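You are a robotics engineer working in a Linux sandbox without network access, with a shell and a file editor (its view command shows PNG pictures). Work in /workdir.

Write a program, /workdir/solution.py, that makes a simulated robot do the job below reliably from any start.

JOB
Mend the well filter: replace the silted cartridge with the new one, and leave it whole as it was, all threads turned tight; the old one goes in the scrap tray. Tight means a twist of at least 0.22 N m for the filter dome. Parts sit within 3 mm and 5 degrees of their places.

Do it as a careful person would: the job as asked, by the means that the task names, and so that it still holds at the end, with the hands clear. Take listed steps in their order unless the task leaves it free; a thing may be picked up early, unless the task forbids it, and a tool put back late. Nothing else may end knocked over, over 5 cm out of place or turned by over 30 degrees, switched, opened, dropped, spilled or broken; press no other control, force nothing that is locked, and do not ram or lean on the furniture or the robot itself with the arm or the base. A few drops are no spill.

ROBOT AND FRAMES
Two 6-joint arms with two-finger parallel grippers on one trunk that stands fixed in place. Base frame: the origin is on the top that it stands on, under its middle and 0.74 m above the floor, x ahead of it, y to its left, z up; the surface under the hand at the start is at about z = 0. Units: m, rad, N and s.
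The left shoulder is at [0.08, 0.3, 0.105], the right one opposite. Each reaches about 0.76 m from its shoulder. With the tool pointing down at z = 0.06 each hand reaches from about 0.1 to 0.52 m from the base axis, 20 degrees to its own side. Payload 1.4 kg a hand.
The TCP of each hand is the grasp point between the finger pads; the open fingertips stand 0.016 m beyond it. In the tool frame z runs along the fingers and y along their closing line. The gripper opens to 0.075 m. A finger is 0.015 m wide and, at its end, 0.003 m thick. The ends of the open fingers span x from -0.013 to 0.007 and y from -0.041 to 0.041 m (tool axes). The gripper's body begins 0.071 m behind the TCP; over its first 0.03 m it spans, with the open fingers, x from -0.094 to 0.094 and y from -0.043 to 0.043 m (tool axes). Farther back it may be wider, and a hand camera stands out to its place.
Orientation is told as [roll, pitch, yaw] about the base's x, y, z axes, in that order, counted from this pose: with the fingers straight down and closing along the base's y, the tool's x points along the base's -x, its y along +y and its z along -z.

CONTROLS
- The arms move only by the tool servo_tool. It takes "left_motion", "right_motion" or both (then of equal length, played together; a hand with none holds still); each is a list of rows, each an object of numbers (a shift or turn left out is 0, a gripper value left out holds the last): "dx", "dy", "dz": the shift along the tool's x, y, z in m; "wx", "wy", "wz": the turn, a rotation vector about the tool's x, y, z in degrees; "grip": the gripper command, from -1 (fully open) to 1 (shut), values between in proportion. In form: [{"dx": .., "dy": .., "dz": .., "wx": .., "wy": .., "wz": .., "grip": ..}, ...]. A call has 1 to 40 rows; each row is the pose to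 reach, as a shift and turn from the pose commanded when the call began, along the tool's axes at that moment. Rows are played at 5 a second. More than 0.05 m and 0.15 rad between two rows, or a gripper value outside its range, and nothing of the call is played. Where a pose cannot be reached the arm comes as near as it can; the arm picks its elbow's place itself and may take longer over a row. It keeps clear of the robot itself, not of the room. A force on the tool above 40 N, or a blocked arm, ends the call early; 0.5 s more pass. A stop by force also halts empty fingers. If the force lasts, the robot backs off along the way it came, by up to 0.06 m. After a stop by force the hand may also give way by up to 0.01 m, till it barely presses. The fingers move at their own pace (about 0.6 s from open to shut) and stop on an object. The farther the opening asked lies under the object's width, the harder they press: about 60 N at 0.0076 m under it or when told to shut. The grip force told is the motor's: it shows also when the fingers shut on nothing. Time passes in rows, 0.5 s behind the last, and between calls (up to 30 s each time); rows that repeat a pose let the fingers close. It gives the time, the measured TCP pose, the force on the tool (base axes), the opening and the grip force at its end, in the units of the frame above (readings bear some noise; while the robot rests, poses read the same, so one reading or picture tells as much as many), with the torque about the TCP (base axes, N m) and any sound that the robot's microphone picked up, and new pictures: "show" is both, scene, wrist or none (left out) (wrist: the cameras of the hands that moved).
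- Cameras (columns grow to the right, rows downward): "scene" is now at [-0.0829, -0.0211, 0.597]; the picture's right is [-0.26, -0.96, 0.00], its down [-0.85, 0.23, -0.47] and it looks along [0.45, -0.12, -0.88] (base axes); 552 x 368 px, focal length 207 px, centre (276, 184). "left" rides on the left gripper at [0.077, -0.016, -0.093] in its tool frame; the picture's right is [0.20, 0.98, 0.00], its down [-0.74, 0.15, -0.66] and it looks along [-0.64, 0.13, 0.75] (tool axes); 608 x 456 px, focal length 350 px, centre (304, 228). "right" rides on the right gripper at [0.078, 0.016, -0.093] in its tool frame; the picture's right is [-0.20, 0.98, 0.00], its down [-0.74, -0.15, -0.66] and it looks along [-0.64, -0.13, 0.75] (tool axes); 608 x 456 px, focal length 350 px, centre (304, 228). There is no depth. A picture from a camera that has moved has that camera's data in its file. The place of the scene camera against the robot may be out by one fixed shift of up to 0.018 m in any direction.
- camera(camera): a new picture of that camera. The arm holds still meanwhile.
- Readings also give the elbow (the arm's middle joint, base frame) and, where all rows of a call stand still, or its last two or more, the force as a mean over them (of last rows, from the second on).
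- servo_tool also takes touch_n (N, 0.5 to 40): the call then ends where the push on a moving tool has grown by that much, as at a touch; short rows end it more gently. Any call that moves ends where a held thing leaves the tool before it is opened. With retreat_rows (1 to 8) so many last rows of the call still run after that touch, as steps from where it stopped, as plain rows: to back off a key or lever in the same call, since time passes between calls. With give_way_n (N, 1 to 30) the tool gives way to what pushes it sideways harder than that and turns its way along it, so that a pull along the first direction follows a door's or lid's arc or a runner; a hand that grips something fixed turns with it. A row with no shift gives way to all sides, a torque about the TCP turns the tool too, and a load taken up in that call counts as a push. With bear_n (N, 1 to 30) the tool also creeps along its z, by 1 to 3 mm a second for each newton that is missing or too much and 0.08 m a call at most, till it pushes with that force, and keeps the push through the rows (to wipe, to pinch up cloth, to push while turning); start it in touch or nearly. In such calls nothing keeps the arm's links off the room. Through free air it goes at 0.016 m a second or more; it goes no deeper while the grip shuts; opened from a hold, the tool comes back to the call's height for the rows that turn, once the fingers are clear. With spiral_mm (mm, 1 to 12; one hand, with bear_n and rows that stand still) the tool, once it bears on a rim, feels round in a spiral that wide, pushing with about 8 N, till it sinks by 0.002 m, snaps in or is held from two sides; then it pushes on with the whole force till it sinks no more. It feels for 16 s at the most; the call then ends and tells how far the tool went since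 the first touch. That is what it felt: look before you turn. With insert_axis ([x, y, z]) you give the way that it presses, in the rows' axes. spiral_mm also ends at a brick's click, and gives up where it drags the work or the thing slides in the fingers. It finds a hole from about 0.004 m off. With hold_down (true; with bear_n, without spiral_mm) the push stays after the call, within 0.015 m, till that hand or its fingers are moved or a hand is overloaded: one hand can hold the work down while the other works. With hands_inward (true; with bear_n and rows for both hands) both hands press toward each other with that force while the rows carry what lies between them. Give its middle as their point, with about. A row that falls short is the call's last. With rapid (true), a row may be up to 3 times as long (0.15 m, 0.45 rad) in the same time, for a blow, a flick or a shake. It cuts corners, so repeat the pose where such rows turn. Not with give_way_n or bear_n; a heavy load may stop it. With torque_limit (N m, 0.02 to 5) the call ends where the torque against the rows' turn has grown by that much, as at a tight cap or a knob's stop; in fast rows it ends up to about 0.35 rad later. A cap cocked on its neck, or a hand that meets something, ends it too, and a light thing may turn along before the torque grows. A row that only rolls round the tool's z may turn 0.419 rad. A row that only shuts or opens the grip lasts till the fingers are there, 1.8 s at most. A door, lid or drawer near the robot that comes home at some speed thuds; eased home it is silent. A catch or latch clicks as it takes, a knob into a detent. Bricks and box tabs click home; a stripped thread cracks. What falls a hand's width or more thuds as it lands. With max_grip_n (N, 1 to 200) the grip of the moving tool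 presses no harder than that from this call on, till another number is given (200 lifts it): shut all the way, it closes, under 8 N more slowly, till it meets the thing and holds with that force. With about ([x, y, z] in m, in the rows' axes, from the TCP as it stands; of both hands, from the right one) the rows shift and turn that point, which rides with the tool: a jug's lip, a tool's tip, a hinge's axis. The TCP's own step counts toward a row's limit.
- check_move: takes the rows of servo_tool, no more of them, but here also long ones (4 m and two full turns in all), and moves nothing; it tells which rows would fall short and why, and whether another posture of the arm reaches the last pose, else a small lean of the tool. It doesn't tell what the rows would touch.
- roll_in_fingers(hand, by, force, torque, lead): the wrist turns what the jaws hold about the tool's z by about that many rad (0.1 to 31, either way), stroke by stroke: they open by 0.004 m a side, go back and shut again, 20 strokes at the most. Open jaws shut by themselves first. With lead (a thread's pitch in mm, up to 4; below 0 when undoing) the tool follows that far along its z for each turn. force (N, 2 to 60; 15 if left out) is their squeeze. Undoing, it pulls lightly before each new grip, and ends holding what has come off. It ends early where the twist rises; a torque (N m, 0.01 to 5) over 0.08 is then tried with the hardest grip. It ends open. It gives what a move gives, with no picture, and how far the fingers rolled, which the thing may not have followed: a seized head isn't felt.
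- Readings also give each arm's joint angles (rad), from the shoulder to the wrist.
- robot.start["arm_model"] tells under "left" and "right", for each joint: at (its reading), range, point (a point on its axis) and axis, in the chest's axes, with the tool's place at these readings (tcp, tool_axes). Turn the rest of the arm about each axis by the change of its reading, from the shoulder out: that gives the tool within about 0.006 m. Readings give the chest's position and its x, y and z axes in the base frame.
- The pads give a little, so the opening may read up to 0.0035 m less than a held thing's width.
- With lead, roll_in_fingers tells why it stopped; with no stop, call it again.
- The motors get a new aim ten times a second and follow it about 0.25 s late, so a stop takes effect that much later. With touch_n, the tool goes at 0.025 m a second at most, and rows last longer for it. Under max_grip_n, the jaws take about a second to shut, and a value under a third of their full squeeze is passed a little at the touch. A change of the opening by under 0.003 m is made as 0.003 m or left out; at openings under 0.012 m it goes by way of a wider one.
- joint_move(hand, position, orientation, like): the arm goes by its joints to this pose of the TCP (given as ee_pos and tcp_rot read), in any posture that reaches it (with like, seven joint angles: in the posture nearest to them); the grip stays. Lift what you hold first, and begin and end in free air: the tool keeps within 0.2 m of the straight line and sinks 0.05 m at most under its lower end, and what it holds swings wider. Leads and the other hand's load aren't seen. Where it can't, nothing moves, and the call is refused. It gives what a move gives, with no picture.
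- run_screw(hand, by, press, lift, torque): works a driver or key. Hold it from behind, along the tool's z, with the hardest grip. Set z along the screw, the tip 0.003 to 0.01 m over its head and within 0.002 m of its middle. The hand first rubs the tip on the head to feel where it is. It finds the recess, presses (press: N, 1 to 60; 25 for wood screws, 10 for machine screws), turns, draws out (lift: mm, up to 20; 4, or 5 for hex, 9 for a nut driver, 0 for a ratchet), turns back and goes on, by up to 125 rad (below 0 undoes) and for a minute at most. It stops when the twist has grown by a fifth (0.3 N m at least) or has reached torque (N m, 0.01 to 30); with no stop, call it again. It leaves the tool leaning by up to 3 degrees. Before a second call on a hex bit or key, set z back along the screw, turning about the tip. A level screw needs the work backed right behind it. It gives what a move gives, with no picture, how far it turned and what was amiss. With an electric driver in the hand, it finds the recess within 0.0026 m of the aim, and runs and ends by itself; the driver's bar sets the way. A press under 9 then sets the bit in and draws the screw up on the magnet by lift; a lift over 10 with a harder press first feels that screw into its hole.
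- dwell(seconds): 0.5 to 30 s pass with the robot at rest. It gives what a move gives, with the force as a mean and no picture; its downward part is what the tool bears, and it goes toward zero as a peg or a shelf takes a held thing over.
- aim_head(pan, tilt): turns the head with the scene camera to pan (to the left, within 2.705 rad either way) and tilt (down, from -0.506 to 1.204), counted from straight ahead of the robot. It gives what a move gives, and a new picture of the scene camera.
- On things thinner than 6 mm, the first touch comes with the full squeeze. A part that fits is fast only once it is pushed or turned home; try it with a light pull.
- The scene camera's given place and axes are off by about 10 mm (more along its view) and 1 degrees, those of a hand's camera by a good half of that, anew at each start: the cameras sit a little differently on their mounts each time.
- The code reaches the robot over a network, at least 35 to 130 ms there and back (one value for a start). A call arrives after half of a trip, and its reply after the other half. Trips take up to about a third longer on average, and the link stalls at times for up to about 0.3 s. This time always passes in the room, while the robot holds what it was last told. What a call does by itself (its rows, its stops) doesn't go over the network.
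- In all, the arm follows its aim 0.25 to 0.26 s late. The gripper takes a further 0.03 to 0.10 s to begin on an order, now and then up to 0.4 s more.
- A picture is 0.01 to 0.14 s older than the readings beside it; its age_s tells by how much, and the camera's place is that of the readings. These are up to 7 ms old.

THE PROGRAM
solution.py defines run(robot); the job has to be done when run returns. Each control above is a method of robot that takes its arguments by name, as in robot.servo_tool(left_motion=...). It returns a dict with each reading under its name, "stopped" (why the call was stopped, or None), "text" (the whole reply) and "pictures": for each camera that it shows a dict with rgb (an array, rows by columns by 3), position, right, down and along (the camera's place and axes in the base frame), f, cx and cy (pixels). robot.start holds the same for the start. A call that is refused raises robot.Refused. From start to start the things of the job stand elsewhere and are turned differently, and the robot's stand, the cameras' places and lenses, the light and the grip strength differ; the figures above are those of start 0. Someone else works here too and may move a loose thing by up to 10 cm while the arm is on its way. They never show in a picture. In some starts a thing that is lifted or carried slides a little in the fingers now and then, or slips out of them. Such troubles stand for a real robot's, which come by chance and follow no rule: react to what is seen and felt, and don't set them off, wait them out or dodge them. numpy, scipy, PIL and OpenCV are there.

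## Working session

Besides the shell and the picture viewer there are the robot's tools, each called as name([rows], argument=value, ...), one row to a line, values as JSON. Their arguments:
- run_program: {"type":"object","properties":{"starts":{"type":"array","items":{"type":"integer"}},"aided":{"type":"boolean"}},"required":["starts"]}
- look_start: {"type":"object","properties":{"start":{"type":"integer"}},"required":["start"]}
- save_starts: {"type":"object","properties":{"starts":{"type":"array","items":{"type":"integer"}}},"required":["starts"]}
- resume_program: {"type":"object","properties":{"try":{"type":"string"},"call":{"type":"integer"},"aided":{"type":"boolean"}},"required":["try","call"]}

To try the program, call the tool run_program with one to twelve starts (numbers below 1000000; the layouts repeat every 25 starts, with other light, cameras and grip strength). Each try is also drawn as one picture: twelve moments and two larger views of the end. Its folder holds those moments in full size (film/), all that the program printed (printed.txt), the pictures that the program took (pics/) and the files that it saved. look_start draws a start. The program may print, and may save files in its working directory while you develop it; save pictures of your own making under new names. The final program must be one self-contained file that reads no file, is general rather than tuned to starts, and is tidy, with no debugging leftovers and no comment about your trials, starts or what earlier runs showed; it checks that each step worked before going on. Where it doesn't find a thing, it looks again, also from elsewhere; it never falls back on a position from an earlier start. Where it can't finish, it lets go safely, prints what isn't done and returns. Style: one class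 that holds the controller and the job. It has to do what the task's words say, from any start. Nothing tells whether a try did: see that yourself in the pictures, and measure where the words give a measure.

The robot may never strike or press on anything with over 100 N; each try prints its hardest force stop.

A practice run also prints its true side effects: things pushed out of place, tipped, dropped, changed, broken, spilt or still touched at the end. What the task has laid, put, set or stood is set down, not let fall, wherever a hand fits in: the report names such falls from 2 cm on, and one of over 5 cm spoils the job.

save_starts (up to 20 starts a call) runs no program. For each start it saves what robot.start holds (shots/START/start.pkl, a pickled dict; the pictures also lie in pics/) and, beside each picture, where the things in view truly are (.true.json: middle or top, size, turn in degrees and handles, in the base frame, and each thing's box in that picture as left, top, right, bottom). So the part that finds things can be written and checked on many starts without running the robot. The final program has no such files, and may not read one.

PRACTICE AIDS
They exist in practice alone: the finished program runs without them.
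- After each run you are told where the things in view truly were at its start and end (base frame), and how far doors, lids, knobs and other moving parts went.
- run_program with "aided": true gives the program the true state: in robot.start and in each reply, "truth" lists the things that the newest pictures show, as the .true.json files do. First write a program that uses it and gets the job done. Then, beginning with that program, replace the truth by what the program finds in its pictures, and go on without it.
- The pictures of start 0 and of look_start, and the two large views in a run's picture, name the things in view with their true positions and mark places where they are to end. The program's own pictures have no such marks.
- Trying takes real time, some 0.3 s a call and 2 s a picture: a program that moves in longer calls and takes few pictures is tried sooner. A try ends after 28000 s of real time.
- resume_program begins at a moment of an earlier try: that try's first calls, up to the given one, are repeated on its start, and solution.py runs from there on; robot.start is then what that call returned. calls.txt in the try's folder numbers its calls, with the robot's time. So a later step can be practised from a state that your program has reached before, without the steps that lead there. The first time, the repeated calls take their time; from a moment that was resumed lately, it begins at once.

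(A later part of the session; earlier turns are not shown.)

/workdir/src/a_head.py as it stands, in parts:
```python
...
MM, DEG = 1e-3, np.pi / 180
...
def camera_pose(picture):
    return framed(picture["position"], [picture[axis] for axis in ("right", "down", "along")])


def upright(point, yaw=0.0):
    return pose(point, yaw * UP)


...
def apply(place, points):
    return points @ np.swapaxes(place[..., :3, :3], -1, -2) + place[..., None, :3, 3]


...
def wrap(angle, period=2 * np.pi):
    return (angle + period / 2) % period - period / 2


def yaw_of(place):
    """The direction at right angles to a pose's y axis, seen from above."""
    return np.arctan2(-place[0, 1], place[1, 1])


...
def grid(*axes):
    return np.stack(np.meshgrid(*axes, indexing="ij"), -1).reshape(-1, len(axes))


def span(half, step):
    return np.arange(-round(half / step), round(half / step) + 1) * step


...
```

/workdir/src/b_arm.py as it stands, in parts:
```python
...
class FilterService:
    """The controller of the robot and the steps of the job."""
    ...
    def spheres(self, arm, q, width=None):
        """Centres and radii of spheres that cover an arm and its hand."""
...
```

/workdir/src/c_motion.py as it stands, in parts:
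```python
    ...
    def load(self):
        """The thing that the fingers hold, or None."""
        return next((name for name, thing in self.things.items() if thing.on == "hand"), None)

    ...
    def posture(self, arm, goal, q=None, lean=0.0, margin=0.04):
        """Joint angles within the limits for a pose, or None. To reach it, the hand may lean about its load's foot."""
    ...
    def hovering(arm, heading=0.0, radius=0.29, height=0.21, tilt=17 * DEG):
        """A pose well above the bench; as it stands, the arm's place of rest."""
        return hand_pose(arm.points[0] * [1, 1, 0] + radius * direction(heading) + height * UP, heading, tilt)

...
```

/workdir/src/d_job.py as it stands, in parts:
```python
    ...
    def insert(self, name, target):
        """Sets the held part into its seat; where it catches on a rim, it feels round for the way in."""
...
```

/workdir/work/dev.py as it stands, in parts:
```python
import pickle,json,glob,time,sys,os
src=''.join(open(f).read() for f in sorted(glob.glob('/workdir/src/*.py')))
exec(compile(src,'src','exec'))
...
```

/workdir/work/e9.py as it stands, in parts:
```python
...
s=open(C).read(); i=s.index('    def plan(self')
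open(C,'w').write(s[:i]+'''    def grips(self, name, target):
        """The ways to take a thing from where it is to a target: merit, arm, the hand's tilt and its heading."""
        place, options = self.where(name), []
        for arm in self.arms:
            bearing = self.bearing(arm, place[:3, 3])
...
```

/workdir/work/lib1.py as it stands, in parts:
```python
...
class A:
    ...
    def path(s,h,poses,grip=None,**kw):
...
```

```bash
cd /workdir && cat src/b_vision.py
```

```text
    # ------------------------------------------------------------ pictures

    def develop(self, picture, arm=None):
        """A picture with its material maps, judged against the colour of the bench."""
        shot = Record(rgb=cv2.GaussianBlur(picture["rgb"].astype(np.float32), (0, 0), 0.7), arm=arm,
                      given=camera_pose(picture), f=picture["f"], centre=np.array([picture["cx"], picture["cy"]]) - 0.5)
        shot.open = self.unhidden(shot)
        red, green, blue = np.moveaxis(np.log(shot.rgb + 8), -1, 0)
        colours = np.array([blue - red, green - 0.6 * red - 0.4 * blue, green])
        cool, tint, shot.light = colours - self.bench_colour(shot, colours)[:, None, None]
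        blue, red = ramp(cool, 0.66, 0.95), ramp(-tint, 0.2, 0.35)
        steel = ramp(cool, 0.12, 0.36) * (1 - blue)
        dark = ramp(cool - 0.35 * shot.light, 0.18, 0.48) * ramp(-shot.light, 0.1, 0.45) * (1 - blue)
        brown = ramp(-cv2.GaussianBlur(tint, (0, 0), 1), 0.025, 0.07) * (1 - red) * (1 - steel)
        shot.maps = np.array([blue, steel * (1 - dark), steel, dark, red, brown, 0 * red])
        return shot

    def bench_colour(self, shot, colours):
        """The coolness, tint and lightness of the wood that a picture shows close by."""
        middle = shot.given[:3, 3] * [1, 1, 0] if shot.arm else (0.27, 0, 0)
        points = grid(span(0.25, 0.005), span(0.25, 0.005), [0]) + middle
        pixels = self.pixels(shot, apply(np.linalg.inv(self.camera(shot)), points))
        cool, tint, _ = samples = np.array([self.sample(colour, pixels) for colour in colours])
        wood = (self.sample(shot.open, pixels) > 0) & (cool > -1.1) & (cool < -0.28) & (tint > -0.15)
        return np.median(samples[:, wood] if wood.any() else samples, 1)

    def camera(self, shot, errors=None):
        if shot.arm is None:
            return shot.given
        errors = shot.arm.errors if errors is None else errors
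        return self.tool(shot.arm, errors=errors) @ shot.arm.mount @ pose(errors[15:18], errors[18:21])

    @staticmethod
    def pixels(shot, points):
        return points[..., :2] / np.maximum(points[..., 2:], 1e-3) * shot.f + shot.centre

    @staticmethod
    def sample(image, pixels, *layer):
        where = np.broadcast_arrays(*layer, pixels[..., 1], pixels[..., 0])
        return map_coordinates(image, where, order=1, mode="nearest")

    def unhidden(self, shot):
        """The pixels of a picture that the robot doesn't cover."""
        mask = np.zeros(shot.rgb.shape[:2], np.uint8)
        mask[2:-2, 2:-2] = 1
        view = np.linalg.inv(self.camera(shot))
        if shot.arm:
            mask[-50:] = 0
            for finger in self.fingers(shot.arm):
                corners = self.pixels(shot, apply(view @ self.tool(shot.arm) @ finger, SHAPES["finger"].corners))
                for part in (corners[:8], corners[8:]):
                    cv2.fillConvexPoly(mask, cv2.convexHull(part.round().astype(np.int32)), 0)
        balls = np.vstack([POLE] + [np.c_[self.spheres(arm, arm.q)] for arm in self.arms if arm is not shot.arm])
        for centre, radius in zip(apply(view, balls[:, :3]), balls[:, 3]):
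            if centre[2] > 0.05:
                size = (radius + 6 * MM) * shot.f * norm(centre) / centre[2] ** 2
                cv2.circle(mask, self.pixels(shot, centre).round().astype(int), int(min(size, 200)), 0, -1)
        return mask

    def project(self, shot, form, places):
        """A shape's edge samples at poses in the camera's frame: points, pixels and outward normals."""
        eyes = -np.einsum("kji,kj->ki", places[:, :3, :3], places[:, :3, 3])
        points, tangents, outwards = outline(form, eyes)
        seen = apply(places, points)
        pixels = self.pixels(shot, seen)
        along, out = (self.pixels(shot, apply(places, points + 1e-4 * d)) - pixels for d in (tangents, outwards))
        normals = along[..., ::-1] * [1, -1] / (norm(along)[..., None] + 1e-12)
        return seen, pixels, normals * np.sign((normals * out).sum(-1, keepdims=True))

    def contrast(self, shot, name, places, reach=4 * MM):
        """For each pose, how well a thing's materials end at its edges in a picture."""
        form, view, scores = SHAPES[name], np.linalg.inv(self.camera(shot)), []
        for batch in np.array_split(places, len(places) // 1000 + 1):
            seen, pixels, normals = self.project(shot, form, view @ batch)
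            step = normals * np.maximum(reach * shot.f / np.maximum(seen[..., 2:], 0.05), 1.5)
            inside, outside = (self.sample(shot.maps, pixels + side * step, form.material) for side in (-1, 1))
            valid = (self.sample(shot.open, pixels) > 0) & (seen[..., 2] > 0.03) & (form.material != SHADE)
            expected = np.maximum(valid.sum(1), 0.6 * (form.material != SHADE).sum())
            scores.append(((inside - outside) * valid).sum(1) / expected)
        return np.concatenate(scores)

    def search(self, shot, name, centre, extent, yaws=None):
        """The best upright pose of a thing round a point, from coarse to fine, and its score."""
        form = SHAPES[name]
        step, turn = form.stride, form.stride / form.radius
        yaws = yaws or np.arange(0, form.period + 1e-6, turn)
        rows = grid(span(extent, step), span(extent, step), [0], yaws) + np.r_[centre, 0]
        rows = rows[self.plausible(shot, name, rows[:, :3])]
        if not len(rows):
            return pose(centre), 0
        offsets = grid([-1, 0, 1], [-1, 0, 1], [0], [-1, 0, 1] if form.period else [0])
        for keep in (30, 12, 6, 1):
            scores = self.contrast(shot, name, standing(rows), max(step, 4 * MM))
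            best = rows[np.argsort(-scores)[:keep]]
            step, turn = step / 2, turn / 2
            rows = np.unique((best[:, None] + offsets * [step, step, 0, turn]).reshape(-1, 4).round(6), axis=0)
        return standing(best)[0], scores.max()

    def plausible(self, shot, name, points):
        """Which of the points are in the picture, within the arms' range and not taken by another thing."""
        seen = apply(np.linalg.inv(self.camera(shot)), points + SHAPES[name].corners.mean(0))
        free = (seen[:, 2] > 0.04) & (abs(self.pixels(shot, seen) - shot.centre) < shot.centre).all(1)
        free &= np.min([norm(points - arm.points[0]) for arm in self.arms], 0) < 0.6 + SHAPES[name].radius
        if points[0, 2] < 0.01:
            for other in set(self.things) - {name, "tray"}:
                if self.things[other].on is None:
                    free &= distance(SHAPES[other], apply(np.linalg.inv(self.where(other)), points)) > 5 * MM
        return free

    def agreement(self, shot, name, places, blur):
        """For each pose, how well a picture's edges of any colour run along those of a thing and its load."""
        down, right = np.gradient(np.log(shot.rgb + 8), axis=(0, 1))
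        slopes = right + 1j * down
        grain = (slopes ** 2).sum(-1) / ((abs(slopes) ** 2).sum(-1) + 0.04 ** 2) * shot.open
        grain = np.array([cv2.GaussianBlur(part, (0, 0), blur) - cv2.GaussianBlur(part, (0, 0), 8)
                          for part in (grain.real, grain.imag)])
        view, back, scores = np.linalg.inv(self.camera(shot)), np.linalg.inv(self.where(name)), []
        for part in (name, *self.stack(name)):
            _, pixels, normals = self.project(shot, SHAPES[part], view @ places @ back @ self.where(part))
            x, y = np.moveaxis(normals, -1, 0)
            scores.append(self.sample(grain, pixels, 0) * (x * x - y * y) + self.sample(grain, pixels, 1) * 2 * x * y)
        return np.hstack(scores).mean(1)

    def find_in_hand(self, shot, name):
        """Searches the ways a thing can have slid and pitched in the fingers, small changes first."""
        tool, thing = self.tool(), self.things[name]
        steps = np.array([1.5 * MM, 0.8 * MM, 1.5 * MM, 2.5 * DEG])
        rows = grid(span(9 * MM, steps[0]), [0], span(16 * MM, steps[2]) + 9 * MM, span(15 * DEG, steps[3]))
        offsets = grid(*[[-1, 0, 1]] * 4)
        for keep, blur in (25, 2), (8, 1.2), (3, 0.7), (1, 0.7):
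            places = np.array([tool @ pose(row[:3], (0, row[3], 0)) @ thing.place for row in rows])
            scores = self.agreement(shot, name, places, blur) - abs(rows) @ [3, 3, 1, 0.15]
            best = np.argsort(-scores)[:keep]
            steps = steps * [0.6, 0.8, 0.6, 0.6]
            rows = np.unique((rows[best, None] + offsets * steps).reshape(-1, 4).round(6), axis=0)
        if scores.max() > 0.08:
            thing.place = np.linalg.inv(tool) @ places[best[0]]
        return scores.max()

    def rib_turn(self, shot):
        """How far the dome's rib is seen turned from its recorded pose."""
        form, turns = SHAPES["dome"], span(np.pi / 2, 1.5 * DEG)
        places = np.linalg.inv(self.camera(shot)) @ self.where("dome") @ standing(grid([0], [0], [0], turns))
        _, pixels, normals = (values[:, form.material == SHADE] for values in self.project(shot, form, places))
        inside, outside = (self.sample(shot.light, pixels + side * normals) for side in (-1.5, 1.5))
        blue = self.sample(shot.maps[BLUE], pixels - 2 * normals) * self.sample(shot.open, pixels)
        return turns[(abs(inside - outside).clip(max=0.25) * blue).sum(1).argmax()]

    def bare(self, point, radius=0.055):
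        """Whether there is nothing but the bench round a point, in the newest overview that shows it."""
        offsets = grid(span(radius, 0.005), span(radius, 0.005), [0])
        for shot in reversed(self.overviews):
            pixels = self.pixels(shot, apply(np.linalg.inv(self.camera(shot)), point + offsets[norm(offsets) < radius]))
            if self.sample(shot.open, pixels).mean() > 0.95:
                return (self.sample(shot.maps[[BLUE, STEEL, DARK, RED]].max(0), pixels) > 0.5).mean() < 0.08
        return False

    def not_red(self, shot):
        """The share of the tray's recorded opening that a picture shows in another colour, the load apart."""
        view = np.linalg.inv(self.camera(shot))
        seen = apply(view @ self.where("tray"), grid(span(0.087, 0.003), span(0.063, 0.003), [0.035]))
        pixels = self.pixels(shot, seen)
        wider = np.diag([1.15, 1.15, 1.1, 1]) @ pose(-3 * MM * UP)
        load = [(name, view @ self.where(name) @ wider) for name in self.stack("hand")]
        shown = self.in_sight(shot, seen, pixels, load) & (self.sample(shot.open, pixels) > 0)
        return 1 - (self.sample(shot.maps[RED], pixels[shown]) > 0.3).sum() / max(shown.sum(), 1)

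    def edge_shifts(self, shot, pixels, normals, material, reach, sharp):
        """How far along its normal each edge is seen, if at all: where its material ends, or at any sharp step."""
        steps = span(reach.max() + 2, 0.5)
        lines = pixels[:, None] + steps[:, None] * normals[:, None]
        if sharp:
            colours = np.stack([self.sample(shot.rgb[..., k], lines) for k in range(3)], -1)
            strength, least = norm(colours[:, 2:-4] - colours[:, 4:-2]), 6
        else:
            profile = self.sample(shot.maps, lines, material[:, None])
            strength, least = profile[:, :-6] - profile[:, 6:], 0.3
        before, middle, after = strength[:, :-2], strength[:, 1:-1], strength[:, 2:]
        nearness = (steps[4:-4] / reach[:, None]) ** 2
        merit = np.where((middle > before) & (middle >= after) & (middle > least) & (nearness <= 1),
                         middle * np.exp(-nearness), 0)
        best = np.arange(len(pixels)), merit.argmax(1)
        bend = (before - 2 * middle + after)[best] - 1e-9
        shifts = steps[4:-4][best[1]] + np.clip(0.25 * (before - after)[best] / bend, -0.25, 0.25)
        return shifts, merit[best] > 0

    # ------------------------------------------------------------ where things are

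    def note(self, name, place, on=None):
        """Records a thing's pose: on the bench, in the "hand", or on another thing."""
        self.things[name] = Record(place=place, on=on)

    def set_on(self, name, place, on=None):
        """Records that a thing stands at a pose of the base frame, on the bench or on another thing."""
        self.note(name, np.linalg.inv(self.where(on)) @ place if on else place, on)

    def stack(self, name):
        """The things that rest on a thing."""
        above = [other for other, thing in self.things.items() if thing.on == name]
        return above + [upper for other in above for upper in self.stack(other)]

    def where(self, name, tool=None, nudges=None):
        thing, pivot = self.things[name], pose(SHAPES[name].grip)
        place = thing.place
        if nudges and name in nudges:
            place = place @ pivot @ nudges[name] @ np.linalg.inv(pivot)
        if thing.on == "hand":
            return (self.tool() if tool is None else tool) @ place
        return self.where(thing.on, tool, nudges) @ place if thing.on else place

    def fit(self, shot, spreads, needed):
        """Fits outlines to a hand's picture, which refines the arm's errors and the things' poses.

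        spreads gives six standard deviations for each thing to be fitted. Nothing is changed
        unless the needed ones are clearly seen.
        """
        arm, size = shot.arm, len(ARM_SPREAD)
        prior = np.r_[arm.errors, np.zeros(6 * len(spreads))]
        cov = block_diag(arm.cov, np.diag(np.concatenate(list(spreads.values())) ** 2))

        def nudges(state):
            return {name: pose(*row) for name, row in zip(spreads, state[size:].reshape(-1, 2, 3))}

        def bodies(state):
            tool, moved = self.tool(arm, errors=state[:size]), nudges(state)
            places = [self.where(name, tool, moved) for name in self.things]
            places += [tool @ moved.get("finger", np.eye(4)) @ finger for finger in self.fingers(arm)]
            return np.linalg.inv(self.camera(shot, state[:size])) @ places

        names = [*self.things, "finger", "finger"]
        rates = np.array([bodies(prior + step) for step in 1e-5 * np.eye(len(prior))]) @ np.linalg.inv(bodies(prior))
        rates = np.concatenate([rates[..., :3, 3], rates[..., [2, 0, 1], [1, 2, 0]]], -1) / 1e-5
        state, information, matched = prior, np.linalg.inv(cov), {}
        for narrowing in (1, 0.7, 0.5, 0.3, 0.15, 0.05, 0, 0, 0):
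            places, terms = bodies(state), []
            for k, name in enumerate(names):
                if name not in spreads:
                    continue
                seen, pixels, normals = (a[0] for a in self.project(shot, SHAPES[name], places[k:k + 1]))
                visible = self.in_sight(shot, seen, pixels, zip(names, places))
                seen, pixels, normals, material = (a[visible] for a in (seen, pixels, normals, SHAPES[name].material))
                matched[name] = 0
                if len(seen) < 10:
                    continue
                gradient = np.c_[normals * shot.f, -((pixels - shot.centre) * normals).sum(1)] / seen[:, 2:]
                rows = np.c_[gradient, np.cross(seen, gradient)] @ rates[:, k].T
                reach = np.clip(2.5 * narrowing * np.sqrt((rows @ cov * rows).sum(1)), 2.5, 25)
                shifts, found = self.edge_shifts(shot, pixels, normals, material, reach, narrowing == 0)
                matched[name] = (found & (abs(shifts) < 1)).sum() / max(len(seen), 25)
                terms.append(np.c_[rows, shifts + rows @ (state - prior), reach][found])
            if not terms:
                return False
            terms = np.vstack(terms)
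            rows, shifts, reach = terms[:, :-2], terms[:, -2], terms[:, -1]
            for scale in (1, 0.4, 0.2):
                misfit = (shifts - rows @ (state - prior)) / (scale * reach)
                weighted = rows.T / (1 + misfit ** 2) / (0.6 * reach) ** 2
                posterior = np.linalg.inv(information + weighted @ rows)
                state = prior + posterior @ weighted @ shifts
        self.clarity = matched
        if any(matched[name] < MATCHED.get(name, 0.5) for name in needed):
            return False
        arm.errors, arm.cov = state[:size], posterior[:size, :size]
        for name, nudge in nudges(state).items():
            if name in self.things and name != "filter":
                pivot = pose(SHAPES[name].grip)
                self.things[name].place = self.things[name].place @ pivot @ nudge @ np.linalg.inv(pivot)
        return True

    def in_sight(self, shot, seen, pixels, bodies):
        """Which points, given in the camera's frame, are in the picture with nothing in front."""
        height, width = shot.open.shape
        visible = (seen[:, 2] > 0.02) & (pixels > 3).all(1) & (pixels < [width - 4, height - 55]).all(1)
        for name, place in bodies:
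            back = np.linalg.inv(place)
            visible[visible] = ~blocks(SHAPES[name], back[:3, 3], apply(back, seen[visible]))
        return visible
```

```bash
cd /workdir && for r in 031_start103 033_start128 033_start142; do echo == $r; grep "leant" runs/$r/log.txt | sed 's/  */ /g' | sed 's/.*\(the [a-z]* [a-z]* leant[^)]*\)/\1/' | cut -c1-60 | sort | uniq -c | sort -rn | head -5; grep -n "leant" runs/$r/log.txt | sed -n '1p;$p' | sed 's/  */ /g' | cut -c1-200; head -8 runs/$r/log.txt | sed 's/  */ /g' | cut -c1-220; done; ls runs/*_start3 runs/*_start17 -d; grep -l leant runs/*/log.txt
```

```text
== 031_start103
    161 the left forearm leant on something, up to 4 N
     44 the left forearm leant on something, up to 5 N
      1 the left forearm leant on something, up to 5 N stopped in ro
      1 the left forearm leant on something, up to 36 N stopped in r
2:1 t=2 l n=6 [318.7 285.1 198.7] yaw -1 tilt 8.9 F [ 3 -1 5] Mz -0.06 w 0.075 the left forearm leant on something, up to 36 N stopped in row 6 (left hand): the arm was blocked; the commanded pose is 
438:320 t=612 r n=28 torque_limit=0.25 [ 0.2 0. 149.5] yaw -36 tilt 0.3 F [-3 -2 0] Mz -0.41 w 0.0127 the left forearm leant on something, up to 5 N stopped in row 27 (right hand): the torque grew by 
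0 ===== survey_the_bench
1 t=2 l n=6 [318.7 285.1 198.7] yaw -1 tilt 8.9 F [ 3 -1 5] Mz -0.06 w 0.075 the left forearm leant on something, up to 36 N stopped in row 6 (left hand): the arm was blocked; the commanded pose is now the measured one
2 t=4 r n=5 [ 350. -299.6 208.8] yaw -0 tilt 16.6 F [5 1 3] Mz 0.01 w 0.075 the left forearm leant on something, up to 4 N
3 search leaflet scene 0.61 [ 553.8 -157.5 0. ] -60
4 search leaflet scene 0.84 [ 553.8 -170.6 0. ] -57
5 search leaflet scene 0.71 [ 549.4 -161.9 0. ] -57
6 search dome scene 0.65 [ 189. -202. 53.] 0
6 search filter scene 0.61 [ 189. -203.2 0. ] -45
== 033_start128
     52 the left forearm leant on something, up to 5 N
     11 the left forearm leant on something, up to 6 N
      6 the left forearm leant on something, up to 4 N
      1 the left forearm leant on something, up to 5 N stopped in ro
      1 the left forearm leant on something, up to 20 N stopped in r
2:1 t=2 l n=6 [318.1 285.8 201.1] yaw -1 tilt 9.0 F [ 2 -2 5] Mz -0.02 w 0.075 the left forearm leant on something, up to 20 N stopped in row 6 (left hand): the arm was blocked; the commanded pose is 
131:94 t=195 r n=5 [ 0.9 -0.6 207.8] yaw 32 tilt 22.9 F [0 1 1] Mz 0.01 w 0.0 <dome err[ 1.1 0.3 48.8] tilt 0.7/0 dyaw -15 true 92> the left forearm leant on something, up to 5 N stopped in row 5 (rig
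0 ===== survey_the_bench
1 t=2 l n=6 [318.1 285.8 201.1] yaw -1 tilt 9.0 F [ 2 -2 5] Mz -0.02 w 0.075 the left forearm leant on something, up to 20 N stopped in row 6 (left hand): the arm was blocked; the commanded pose is now the measured one
2 t=4 r n=5 [ 348.9 -299.5 209. ] yaw -0 tilt 16.6 F [4 1 3] Mz -0.04 w 0.075 the left forearm leant on something, up to 5 N
5 search leaflet scene 0.42 [ 400.6 -262.5 0. ] 122
5 search leaflet scene 0.64 [ 575.6 -170.6 0. ] -55
5 search leaflet scene 0.83 [ 571.2 -170.6 0. ] -58
5 search dome scene 0.65 [ 204. -211. 53.] 0
5 search dome scene 0.66 [ 197. -216. 53.] 0
== 033_start142
     17 the left forearm leant on something, up to 5 N
      9 the left forearm leant on something, up to 4 N
      3 the left forearm leant on something, up to 6 N
      1 the left forearm leant on something, up to 12 N
2:1 t=2 l n=6 [323.3 283.4 206.8] yaw -1 tilt 11.1 F [ -9 -9 -11] Mz -0.14 w 0.0744 the left forearm leant on something, up to 12 N
226:159 t=310 r n=21 [ 245.7 -242.3 101.8] yaw -23 tilt 10.1 F [10 -5 2] Mz 0.08 w 0.0466 <old err[ 0.7 0.5 -0.1] tilt 0.6/1> the left forearm leant on something, up to 5 N
0 ===== survey_the_bench
1 t=2 l n=6 [323.3 283.4 206.8] yaw -1 tilt 11.1 F [ -9 -9 -11] Mz -0.14 w 0.0744 the left forearm leant on something, up to 12 N
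2 t=3 r n=5 [ 349.4 -300.8 209.2] yaw 0 tilt 16.7 F [4 1 3] Mz -0.04 w 0.0751 the left forearm leant on something, up to 6 N
5 search leaflet scene 0.82 [ 553.8 -144.4 0. ] -57
5 search leaflet scene 0.86 [ 562.5 -144.4 0. ] -58
5 search leaflet scene 0.81 [ 558.1 -144.4 0. ] -58
5 search dome scene 0.63 [ 195. -216. 53.] 0
5 search dome scene 0.61 [ 200. -215. 53.] 0
runs/017_start3
runs/017_start3/log.txt
runs/028_start78/log.txt
runs/031_start103/log.txt
runs/033_start128/log.txt
runs/033_start142/log.txtls: cannot access 'runs/*_start17': No such file or directory
```

look_start(start=128)

```text
clock: 0.0
left_ee_pos: [0.3014, 0.2414, 0.1296]
left_tcp_rot: [-0.007, -0.007, -0.007]
left_ft_force: [-1.1, 0.0, -0.5]
left_moment: [0.01, 0.0, -0.01]
left_grip_width: 0.075
left_finger_force: 0.1
left_joint angles: [0.199, 0.065, 0.0, 1.738, 1.33, 1.566, 0.192]
left_elbow: [0.096, 0.2931, 0.3681]
right_ee_pos: [0.3996, -0.2966, 0.1307]
right_tcp_rot: [0.009, -0.007, -0.008]
right_ft_force: [0.2, 0.0, -0.8]
right_moment: [0.01, 0.01, 0.02]
right_grip_width: 0.075
right_finger_force: 0.1
right_joint angles: [0.003, 0.435, 0.0, 1.271, 1.429, 1.562, 0.012]
right_elbow: [0.1911, -0.2989, 0.3449]
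chest position: [0.0, 0.0, 0.1051]
chest axes: [[1.0, 0.0, 0.0], [0.0, 1.0, 0.0], [0.0, 0.0, 1.0]]
head pan, tilt: [-0.86, 0.894]
pictures: runs/035_start128/pics/000_scene.png, runs/035_start128/pics/000_right.png, runs/035_start128/pics/000_left.png
```

View /workdir/runs/033_start128/film.png

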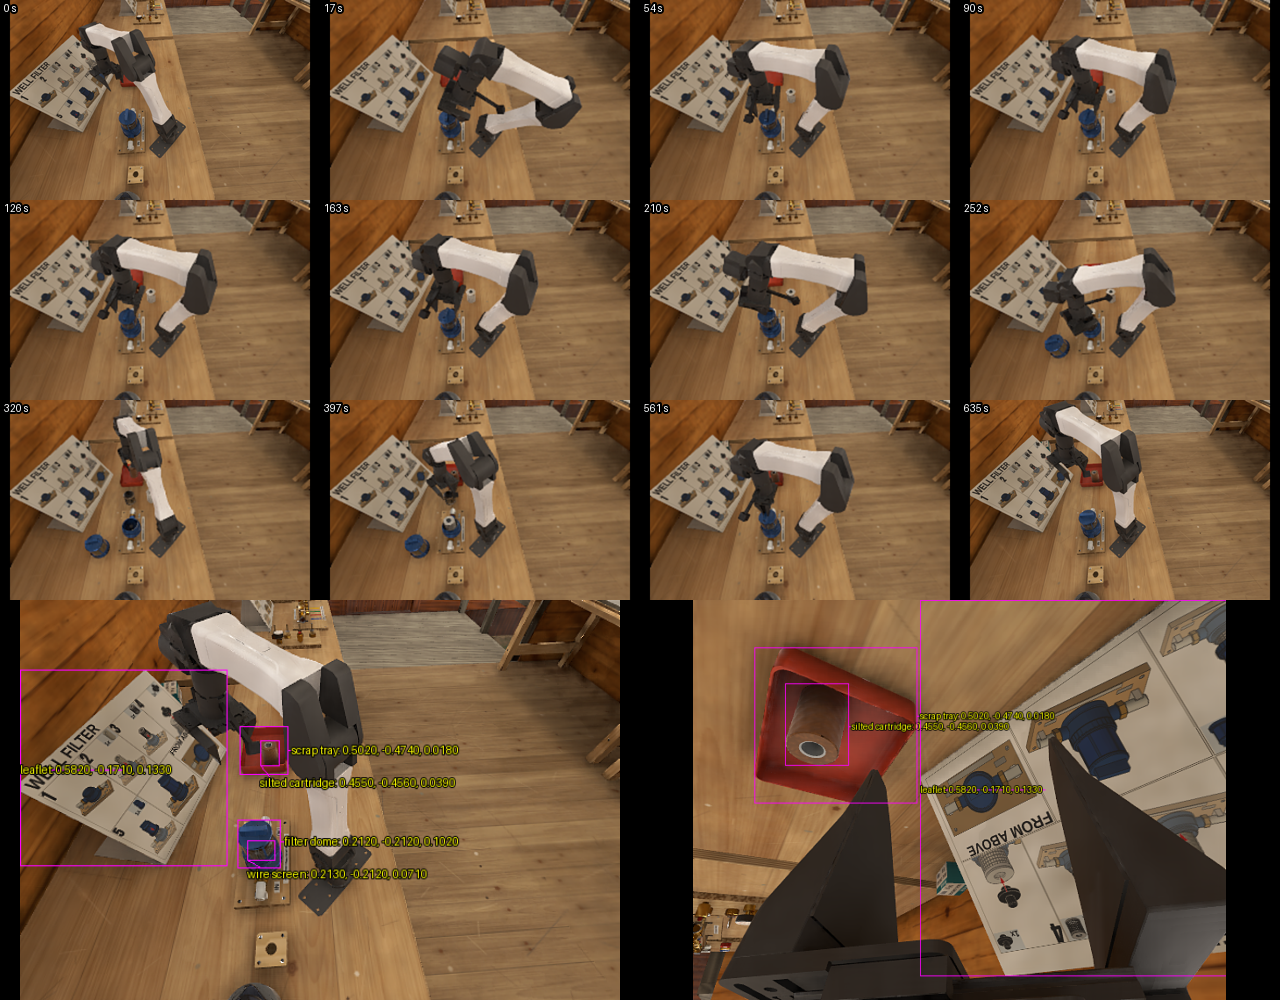

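```bash
cd /workdir && ls shots | tr '\n' ' '; python - <<'E'
import pickle,glob,json,numpy as np
for k in range(25):
    try: s=pickle.load(open(f'shots/{k}/start.pkl','rb'))
    except Exception as e: print(k,e); continue
    print(k,np.round(s['left_ee_pos'],3),np.round(s['right_ee_pos'],3),np.round(s['head pan, tilt'],2))
E
```

```text
0 1 10 11 12 13 14 15 16 17 18 19 2 20 21 22 23 24 3 4 5 6 7 8 9 0 [0.4   0.297 0.134] [ 0.4   -0.297  0.131] [-0.27  1.08]
1 [0.389 0.219 0.131] [ 0.399 -0.297  0.131] [-0.35  0.92]
2 [0.301 0.242 0.142] [ 0.4   -0.297  0.131] [-0.6   0.92]
3 [0.302 0.242 0.13 ] [ 0.399 -0.296  0.131] [-0.92  1.03]
4 [0.4   0.296 0.123] [ 0.4   -0.296  0.123] [0.67 0.81]
5 [0.306 0.296 0.147] [ 0.4   -0.297  0.131] [-0.51  1.  ]
6 [0.389 0.219 0.145] [ 0.399 -0.297  0.131] [-0.31  0.85]
7 [0.39  0.219 0.131] [ 0.4   -0.297  0.131] [-0.76  0.84]
8 [0.309 0.296 0.13 ] [ 0.4   -0.297  0.131] [-0.6   0.83]
9 [0.389 0.219 0.14 ] [ 0.4   -0.297  0.131] [-0.58  0.86]
10 [0.309 0.296 0.13 ] [ 0.399 -0.297  0.132] [-0.47  1.01]
11 [0.389 0.218 0.132] [ 0.4   -0.297  0.131] [-0.8   0.75]
12 [0.389 0.218 0.13 ] [ 0.4   -0.297  0.131] [-0.65  0.93]
13 [0.389 0.219 0.132] [ 0.399 -0.297  0.132] [-0.85  0.84]
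14 [0.39  0.218 0.138] [ 0.4   -0.297  0.131] [-0.52  0.76]
15 [0.39  0.219 0.147] [ 0.39  -0.218  0.131] [0.76 0.91]
16 [0.4   0.296 0.13 ] [ 0.399 -0.297  0.13 ] [0.1  1.13]
17 [0.301 0.241 0.13 ] [ 0.4   -0.297  0.131] [-0.83  0.72]
18 [0.389 0.219 0.131] [ 0.4   -0.297  0.131] [-0.5   0.71]
19 [0.389 0.219 0.149] [ 0.4   -0.297  0.131] [-0.4   0.81]
20 [0.308 0.296 0.134] [ 0.4   -0.297  0.13 ] [-0.27  0.97]
21 [0.4   0.296 0.123] [ 0.4   -0.297  0.131] [-0.34  1.19]
22 [0.39  0.219 0.133] [ 0.4   -0.297  0.131] [0.04 0.95]
23 [0.399 0.296 0.133] [ 0.399 -0.296  0.131] [-0.35  1.18]
24 [0.399 0.296 0.127] [ 0.4   -0.296  0.131] [-0.3  1.2]
```

```bash
cd /workdir && ls runs/033_start128/pics | head -12; cat > solution.py <<'E'
import numpy as np, cv2
def run(robot):
    ims=[]
    for pan,tilt in ((0.9,0.0),(0.2,0.0),(0.9,0.7),(0.2,0.7)):
        ims.append(robot.aim_head(pan=pan,tilt=tilt)['pictures']['scene']['rgb'])
    cv2.imwrite('room.png',np.vstack([np.hstack(ims[:2]),np.hstack(ims[2:])])[...,::-1])
E
```

```text
000_left.json
000_left.png
000_right.json
000_right.png
000_scene.json
000_scene.png
003_scene.json
003_scene.png
004_scene.json
004_scene.png
005_scene.json
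005_scene.png
```

run_program(starts=[3,5,15], aided=true)

```text
start 3: the program ran to its end; ended at 7 s after 4 calls; force stops 0; side effects: none; picture: runs/036_start3/film.png
truly, at the start (base frame, m): wire screen middle [0.212, -0.212, 0.071], turned -45.0 degrees; filter dome middle [0.212, -0.212, 0.102], turned -45.0 degrees; scrap top [0.502, -0.474, 0.004], turned -45.0 degrees; leaflet middle [0.582, -0.171, 0.133], turned -57.0 degrees; scrap tray middle [0.502, -0.474, 0.018], turned -45.0 degrees
truly, at the end (base frame, m): new cartridge middle [0.274, -0.411, 0.035], turned 109.0 degrees; wire screen middle [0.212, -0.212, 0.071], turned -45.0 degrees; filter dome middle [0.212, -0.212, 0.102], turned -45.0 degrees; scrap top [0.502, -0.474, 0.004], turned -45.0 degrees; leaflet middle [0.582, -0.171, 0.133], turned -57.0 degrees; scrap tray middle [0.502, -0.474, 0.018], turned -45.0 degrees

start 5: the program ran to its end; ended at 7 s after 4 calls; force stops 0; side effects: none; picture: runs/036_start5/film.png
truly, at the start (base frame, m): new cartridge middle [0.402, -0.3, 0.035], turned 156.0 degrees; wire screen middle [0.247, -0.177, 0.071], turned -45.0 degrees; filter dome middle [0.247, -0.177, 0.102], turned -45.0 degrees; scrap top [0.537, -0.438, 0.004], turned -45.0 degrees; scrap tray middle [0.537, -0.438, 0.018], turned -45.0 degrees; leaflet middle [0.513, 0.016, 0.133], turned -60.0 degrees
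truly, at the end (base frame, m): new cartridge middle [0.402, -0.3, 0.035], turned 156.0 degrees; wire screen middle [0.247, -0.177, 0.071], turned -45.0 degrees; filter dome middle [0.247, -0.177, 0.102], turned -45.0 degrees; scrap tray middle [0.537, -0.438, 0.018], turned -45.0 degrees; leaflet middle [0.513, 0.016, 0.133], turned -60.0 degrees

start 15: the program ran to its end; ended at 6 s after 4 calls; force stops 0; side effects: none; picture: runs/036_start15/film.png
truly, at the start (base frame, m): new cartridge middle [0.319, 0.386, 0.035], turned 40.0 degrees; wire screen middle [0.389, 0.318, 0.071], turned -135.0 degrees; sealing bung middle [0.389, 0.318, 0.106], turned -135.0 degrees; filter dome middle [0.389, 0.318, 0.102], turned -135.0 degrees; silted cartridge middle [0.389, 0.318, 0.063], turned -135.0 degrees; scrap top [0.214, 0.1, 0.004], turned 126.0 degrees; scrap tray middle [0.214, 0.1, 0.018], turned 126.0 degrees; leaflet middle [0.569, 0.02, 0.133], turned -148.0 degrees
truly, at the end (base frame, m): new cartridge middle [0.319, 0.386, 0.035], turned 40.0 degrees; wire screen middle [0.389, 0.318, 0.071], turned -135.0 degrees; sealing bung middle [0.389, 0.318, 0.106], turned -135.0 degrees; filter dome middle [0.389, 0.318, 0.102], turned -135.0 degrees; silted cartridge middle [0.389, 0.318, 0.063], turned -135.0 degrees; scrap top [0.214, 0.1, 0.004], turned 126.0 degrees; scrap tray middle [0.214, 0.1, 0.018], turned 126.0 degrees; leaflet middle [0.569, 0.02, 0.133], turned -148.0 degrees
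```

```bash
cd /workdir && python -c "
import cv2,numpy as np
cv2.imwrite('work/v_room.png',np.vstack([cv2.imread(f'runs/036_start{k}/room.png') for k in (3,15)]))"
```

```text
(no output)
```

View /workdir/work/v_room.png

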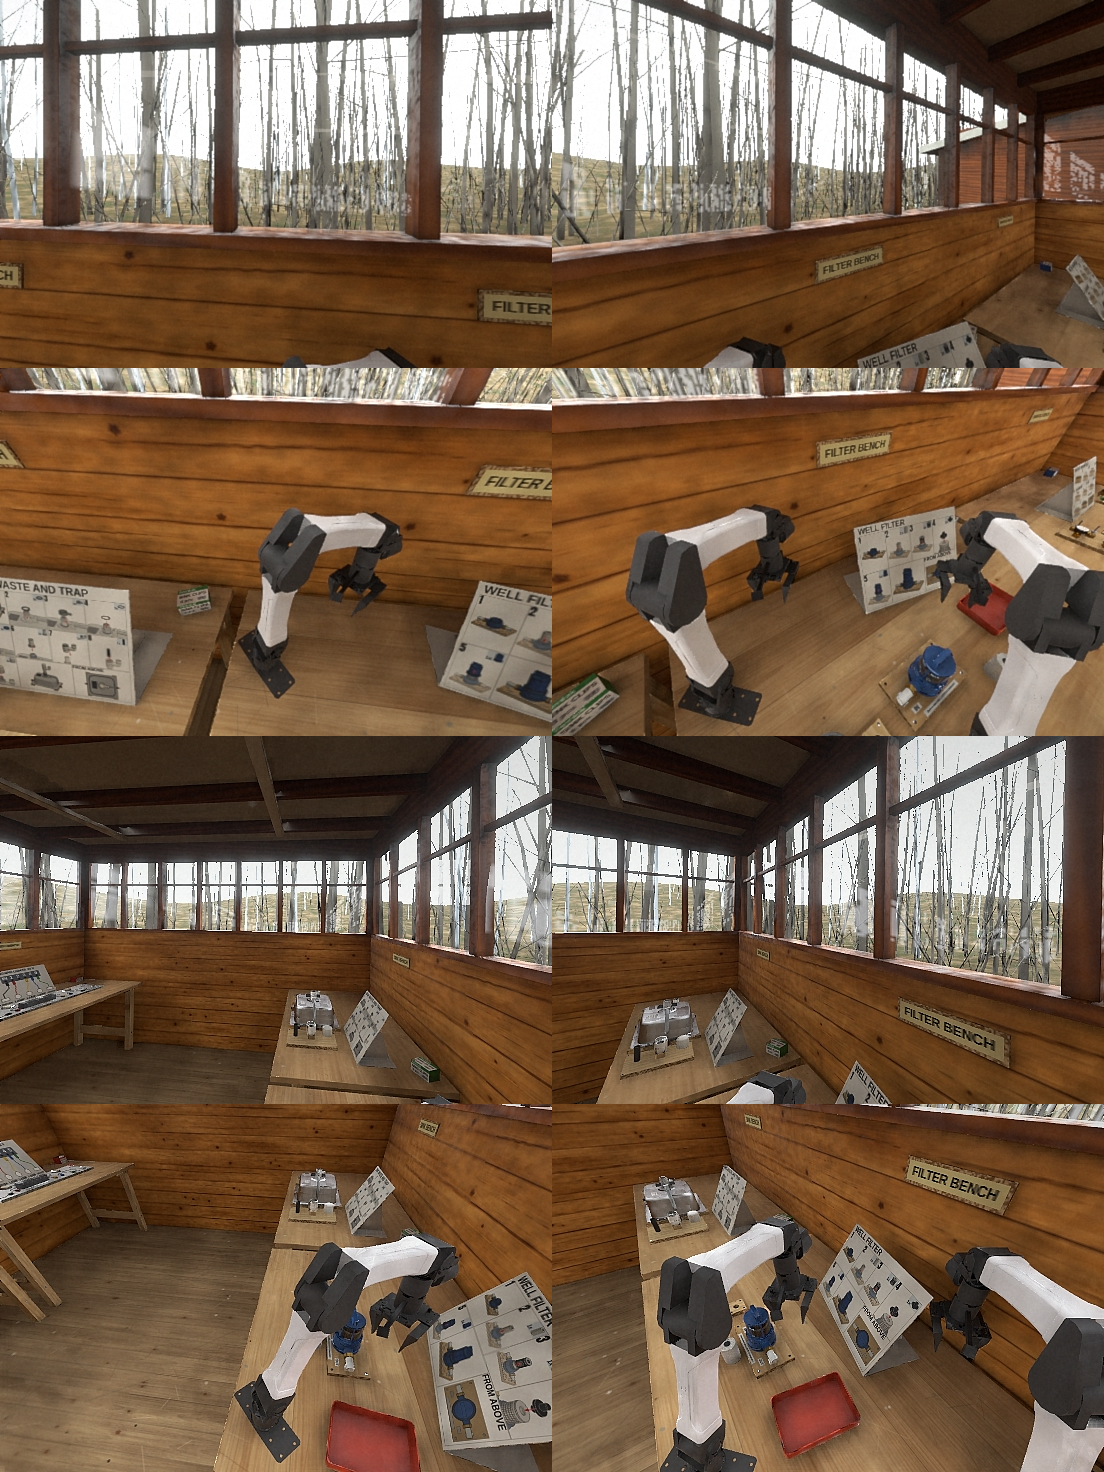

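```bash
cd /workdir && cat work/t30.py | head -40; ls shots/3 shots/3/pics; cat > work/t80.py <<'E'
import sys,pickle,json,glob; sys.path.insert(0,'/workdir')
exec(''.join(open(f).read() for f in sorted(glob.glob('/workdir/src/*.py'))))
np.set_printoptions(suppress=True,precision=3,linewidth=200)
ims=[]
for k in range(25):
    s=pickle.load(open(f'shots/{k}/start.pkl','rb')); T={}
    for f in glob.glob(f'shots/{k}/**/*.true.json',recursive=True):
        j=json.load(open(f))
        for t in (j if isinstance(j,list) else j['things']): T[t['name']]=t
    d=T['filter dome']; F=upright([*d['centre'][:2],0],T.get('wire screen',d)['yaw']*DEG); Fi=np.linalg.inv(F)
    v=FilterService(Record(start=s)); out=[]
    for a in v.arms:
        for q in (a.q,v.posture(a,v.hovering(a),lean=25*DEG)):
            c,r=v.spheres(a,q); out.append((apply(Fi,c)[:,1]+r).max())
    L=T.get('leaflet'); 
    print(k,F[:2,3],round(yaw_of(F)/DEG),'origin',Fi[:2,3],'L start/hover R start/hover',np.array(out),'leaflet',apply(Fi,np.array([L['centre']]))[0,:2] if L else None, round(wrap(L['yaw']*DEG-yaw_of(F))/DEG) if L else None)
    p=s['pictures']['scene']; im=p['rgb'].copy(); C=np.linalg.inv(camera_pose(p))
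    for y,col in ((0.4,(0,255,0)),(0.5,(255,255,0)),(-0.1,(0,255,255)),(-0.2,(255,0,255))):
        P=apply(C@F,grid(span(1,0.02),[y],[0])); P=P[P[:,2]>0.1]
        for u in P[:,:2]/P[:,2:]*p['f']+[p['cx'],p['cy']]: cv2.circle(im,u.round().astype(int),1,col,-1)
    cv2.putText(im,str(k),(5,20),0,0.7,(255,255,255),2); ims.append(im)
cv2.imwrite('work/v_wall.png',np.vstack([np.hstack([ims[k] for k in r]) for r in ((0,3,4),(5,15,18),(22,13,17))])[...,::-1])
E
python work/t80.py
```

```text
exec(open('work/dev.py').read())
from PIL import Image
def load_looks(run):
    L=pickle.load(open(f'runs/{run}/looks.pkl','rb'))
    fs=[f for f in sorted(glob.glob(f'runs/{run}/pics/*.png')) if not f.endswith('scene.png') and '/000_' not in f]
    assert len(fs)==len(L),(len(fs),len(L))
    return {n:(L[n],f) for n,f in zip(sorted(L),fs)}
def revive(entry):
    blob,f=entry; d=pickle.loads(blob); v=FilterService.__new__(FilterService)
    v.arms,v.things,v.pivot=d['arms'],d['things'],d['pivot']; v.arm=[a for a in v.arms if a.side==d['side']][0]
    pic=json.load(open(f[:-4]+'.json')); pic['rgb']=np.array(Image.open(f).convert('RGB'))
    return v,v.develop(pic,v.arm),d['truth'],pic
def state(run,step):
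    d,*_=pickle.load(open(f'runs/{run}/state_{step}.pkl','rb')); v=FilterService.__new__(FilterService); vars(v).update(d); return v
shots/3:
pics
start.pkl

shots/3/pics:
000_left.json
000_left.png
000_left.true.json
000_right.json
000_right.png
000_right.true.json
000_scene.json
000_scene.png
000_scene.true.json
0 [0.25 0.1 ] -90 origin [ 0.1  -0.25] L start/hover R start/hover [0.274 0.173 0.274 0.173] leaflet [0.079 0.318] -16
1 [ 0.247 -0.177] -45 origin [-0.3   -0.049] L start/hover R start/hover [0.475 0.483 0.122 0.059] leaflet [0.096 0.307] 8
2 [ 0.212 -0.212] -45 origin [-0.3  0. ] L start/hover R start/hover [0.479 0.532 0.172 0.108] leaflet [0.127 0.23 ] 6
3 [ 0.212 -0.212] -45 origin [-0.3  0. ] L start/hover R start/hover [0.479 0.532 0.171 0.108] leaflet [0.233 0.291] -12
4 [0.212 0.212] 45 origin [-0.3 -0. ] L start/hover R start/hover [ 0.197  0.209 -0.227 -0.215] leaflet None None
5 [ 0.247 -0.177] -45 origin [-0.3   -0.049] L start/hover R start/hover [0.479 0.483 0.122 0.058] leaflet [0.052 0.325] -15
6 [ 0.247 -0.177] -45 origin [-0.3   -0.049] L start/hover R start/hover [0.475 0.483 0.122 0.058] leaflet [0.038 0.3  ] 4
7 [ 0.247 -0.177] -45 origin [-0.3   -0.049] L start/hover R start/hover [0.476 0.483 0.122 0.059] leaflet [0.236 0.28 ] 0
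8 [ 0.247 -0.177] -45 origin [-0.3   -0.049] L start/hover R start/hover [0.48  0.483 0.122 0.059] leaflet [0.058 0.324] -5
9 [ 0.247 -0.177] -45 origin [-0.3   -0.049] L start/hover R start/hover [0.475 0.483 0.122 0.058] leaflet [0.129 0.276] -13
10 [ 0.283 -0.212] -45 origin [-0.35 -0.05] L start/hover R start/hover [0.479 0.482 0.121 0.058] leaflet [0.044 0.341] 0
11 [ 0.247 -0.177] -45 origin [-0.3   -0.049] L start/hover R start/hover [0.475 0.483 0.123 0.059] leaflet [0.088 0.325] 2
12 [ 0.247 -0.177] -45 origin [-0.3   -0.049] L start/hover R start/hover [0.475 0.483 0.123 0.059] leaflet [0.255 0.255] -13
13 [ 0.283 -0.212] -45 origin [-0.35 -0.05] L start/hover R start/hover [0.475 0.482 0.121 0.058] leaflet [0.057 0.214] -5
14 [ 0.247 -0.177] -45 origin [-0.3   -0.049] L start/hover R start/hover [0.475 0.483 0.122 0.059] leaflet [0.192 0.285] 8
15 [0.389 0.318] -135 origin [ 0.5  -0.05] L start/hover R start/hover [0.175 0.058 0.474 0.482] leaflet [0.083 0.338] -13
16 [0.25 0.1 ] -90 origin [ 0.1  -0.25] L start/hover R start/hover [0.274 0.173 0.274 0.173] leaflet [0.065 0.348] -9
17 [ 0.212 -0.212] -45 origin [-0.3  0. ] L start/hover R start/hover [0.479 0.532 0.172 0.108] leaflet [0.201 0.307] -12
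18 [ 0.247 -0.177] -45 origin [-0.3   -0.049] L start/hover R start/hover [0.475 0.483 0.122 0.059] leaflet [0.055 0.335] 8
19 [ 0.247 -0.177] -45 origin [-0.3   -0.049] L start/hover R start/hover [0.475 0.483 0.122 0.058] leaflet [0.127 0.293] -2
20 [ 0.247 -0.177] -45 origin [-0.3   -0.049] L start/hover R start/hover [0.48  0.483 0.122 0.059] leaflet [0.037 0.348] 0
21 [0.25 0.1 ] -90 origin [ 0.1  -0.25] L start/hover R start/hover [0.274 0.173 0.274 0.173] leaflet [0.023 0.286] 5
22 [0.2  0.15] -90 origin [ 0.15 -0.2 ] L start/hover R start/hover [0.313 0.223 0.324 0.223] leaflet [0.002 0.317] 11
23 [0.25 0.1 ] -90 origin [ 0.1  -0.25] L start/hover R start/hover [0.273 0.173 0.273 0.173] leaflet [0.156 0.321] -6
24 [0.25 0.1 ] -90 origin [ 0.1  -0.25] L start/hover R start/hover [0.274 0.173 0.274 0.173] leaflet [0.017 0.32 ] -13
```

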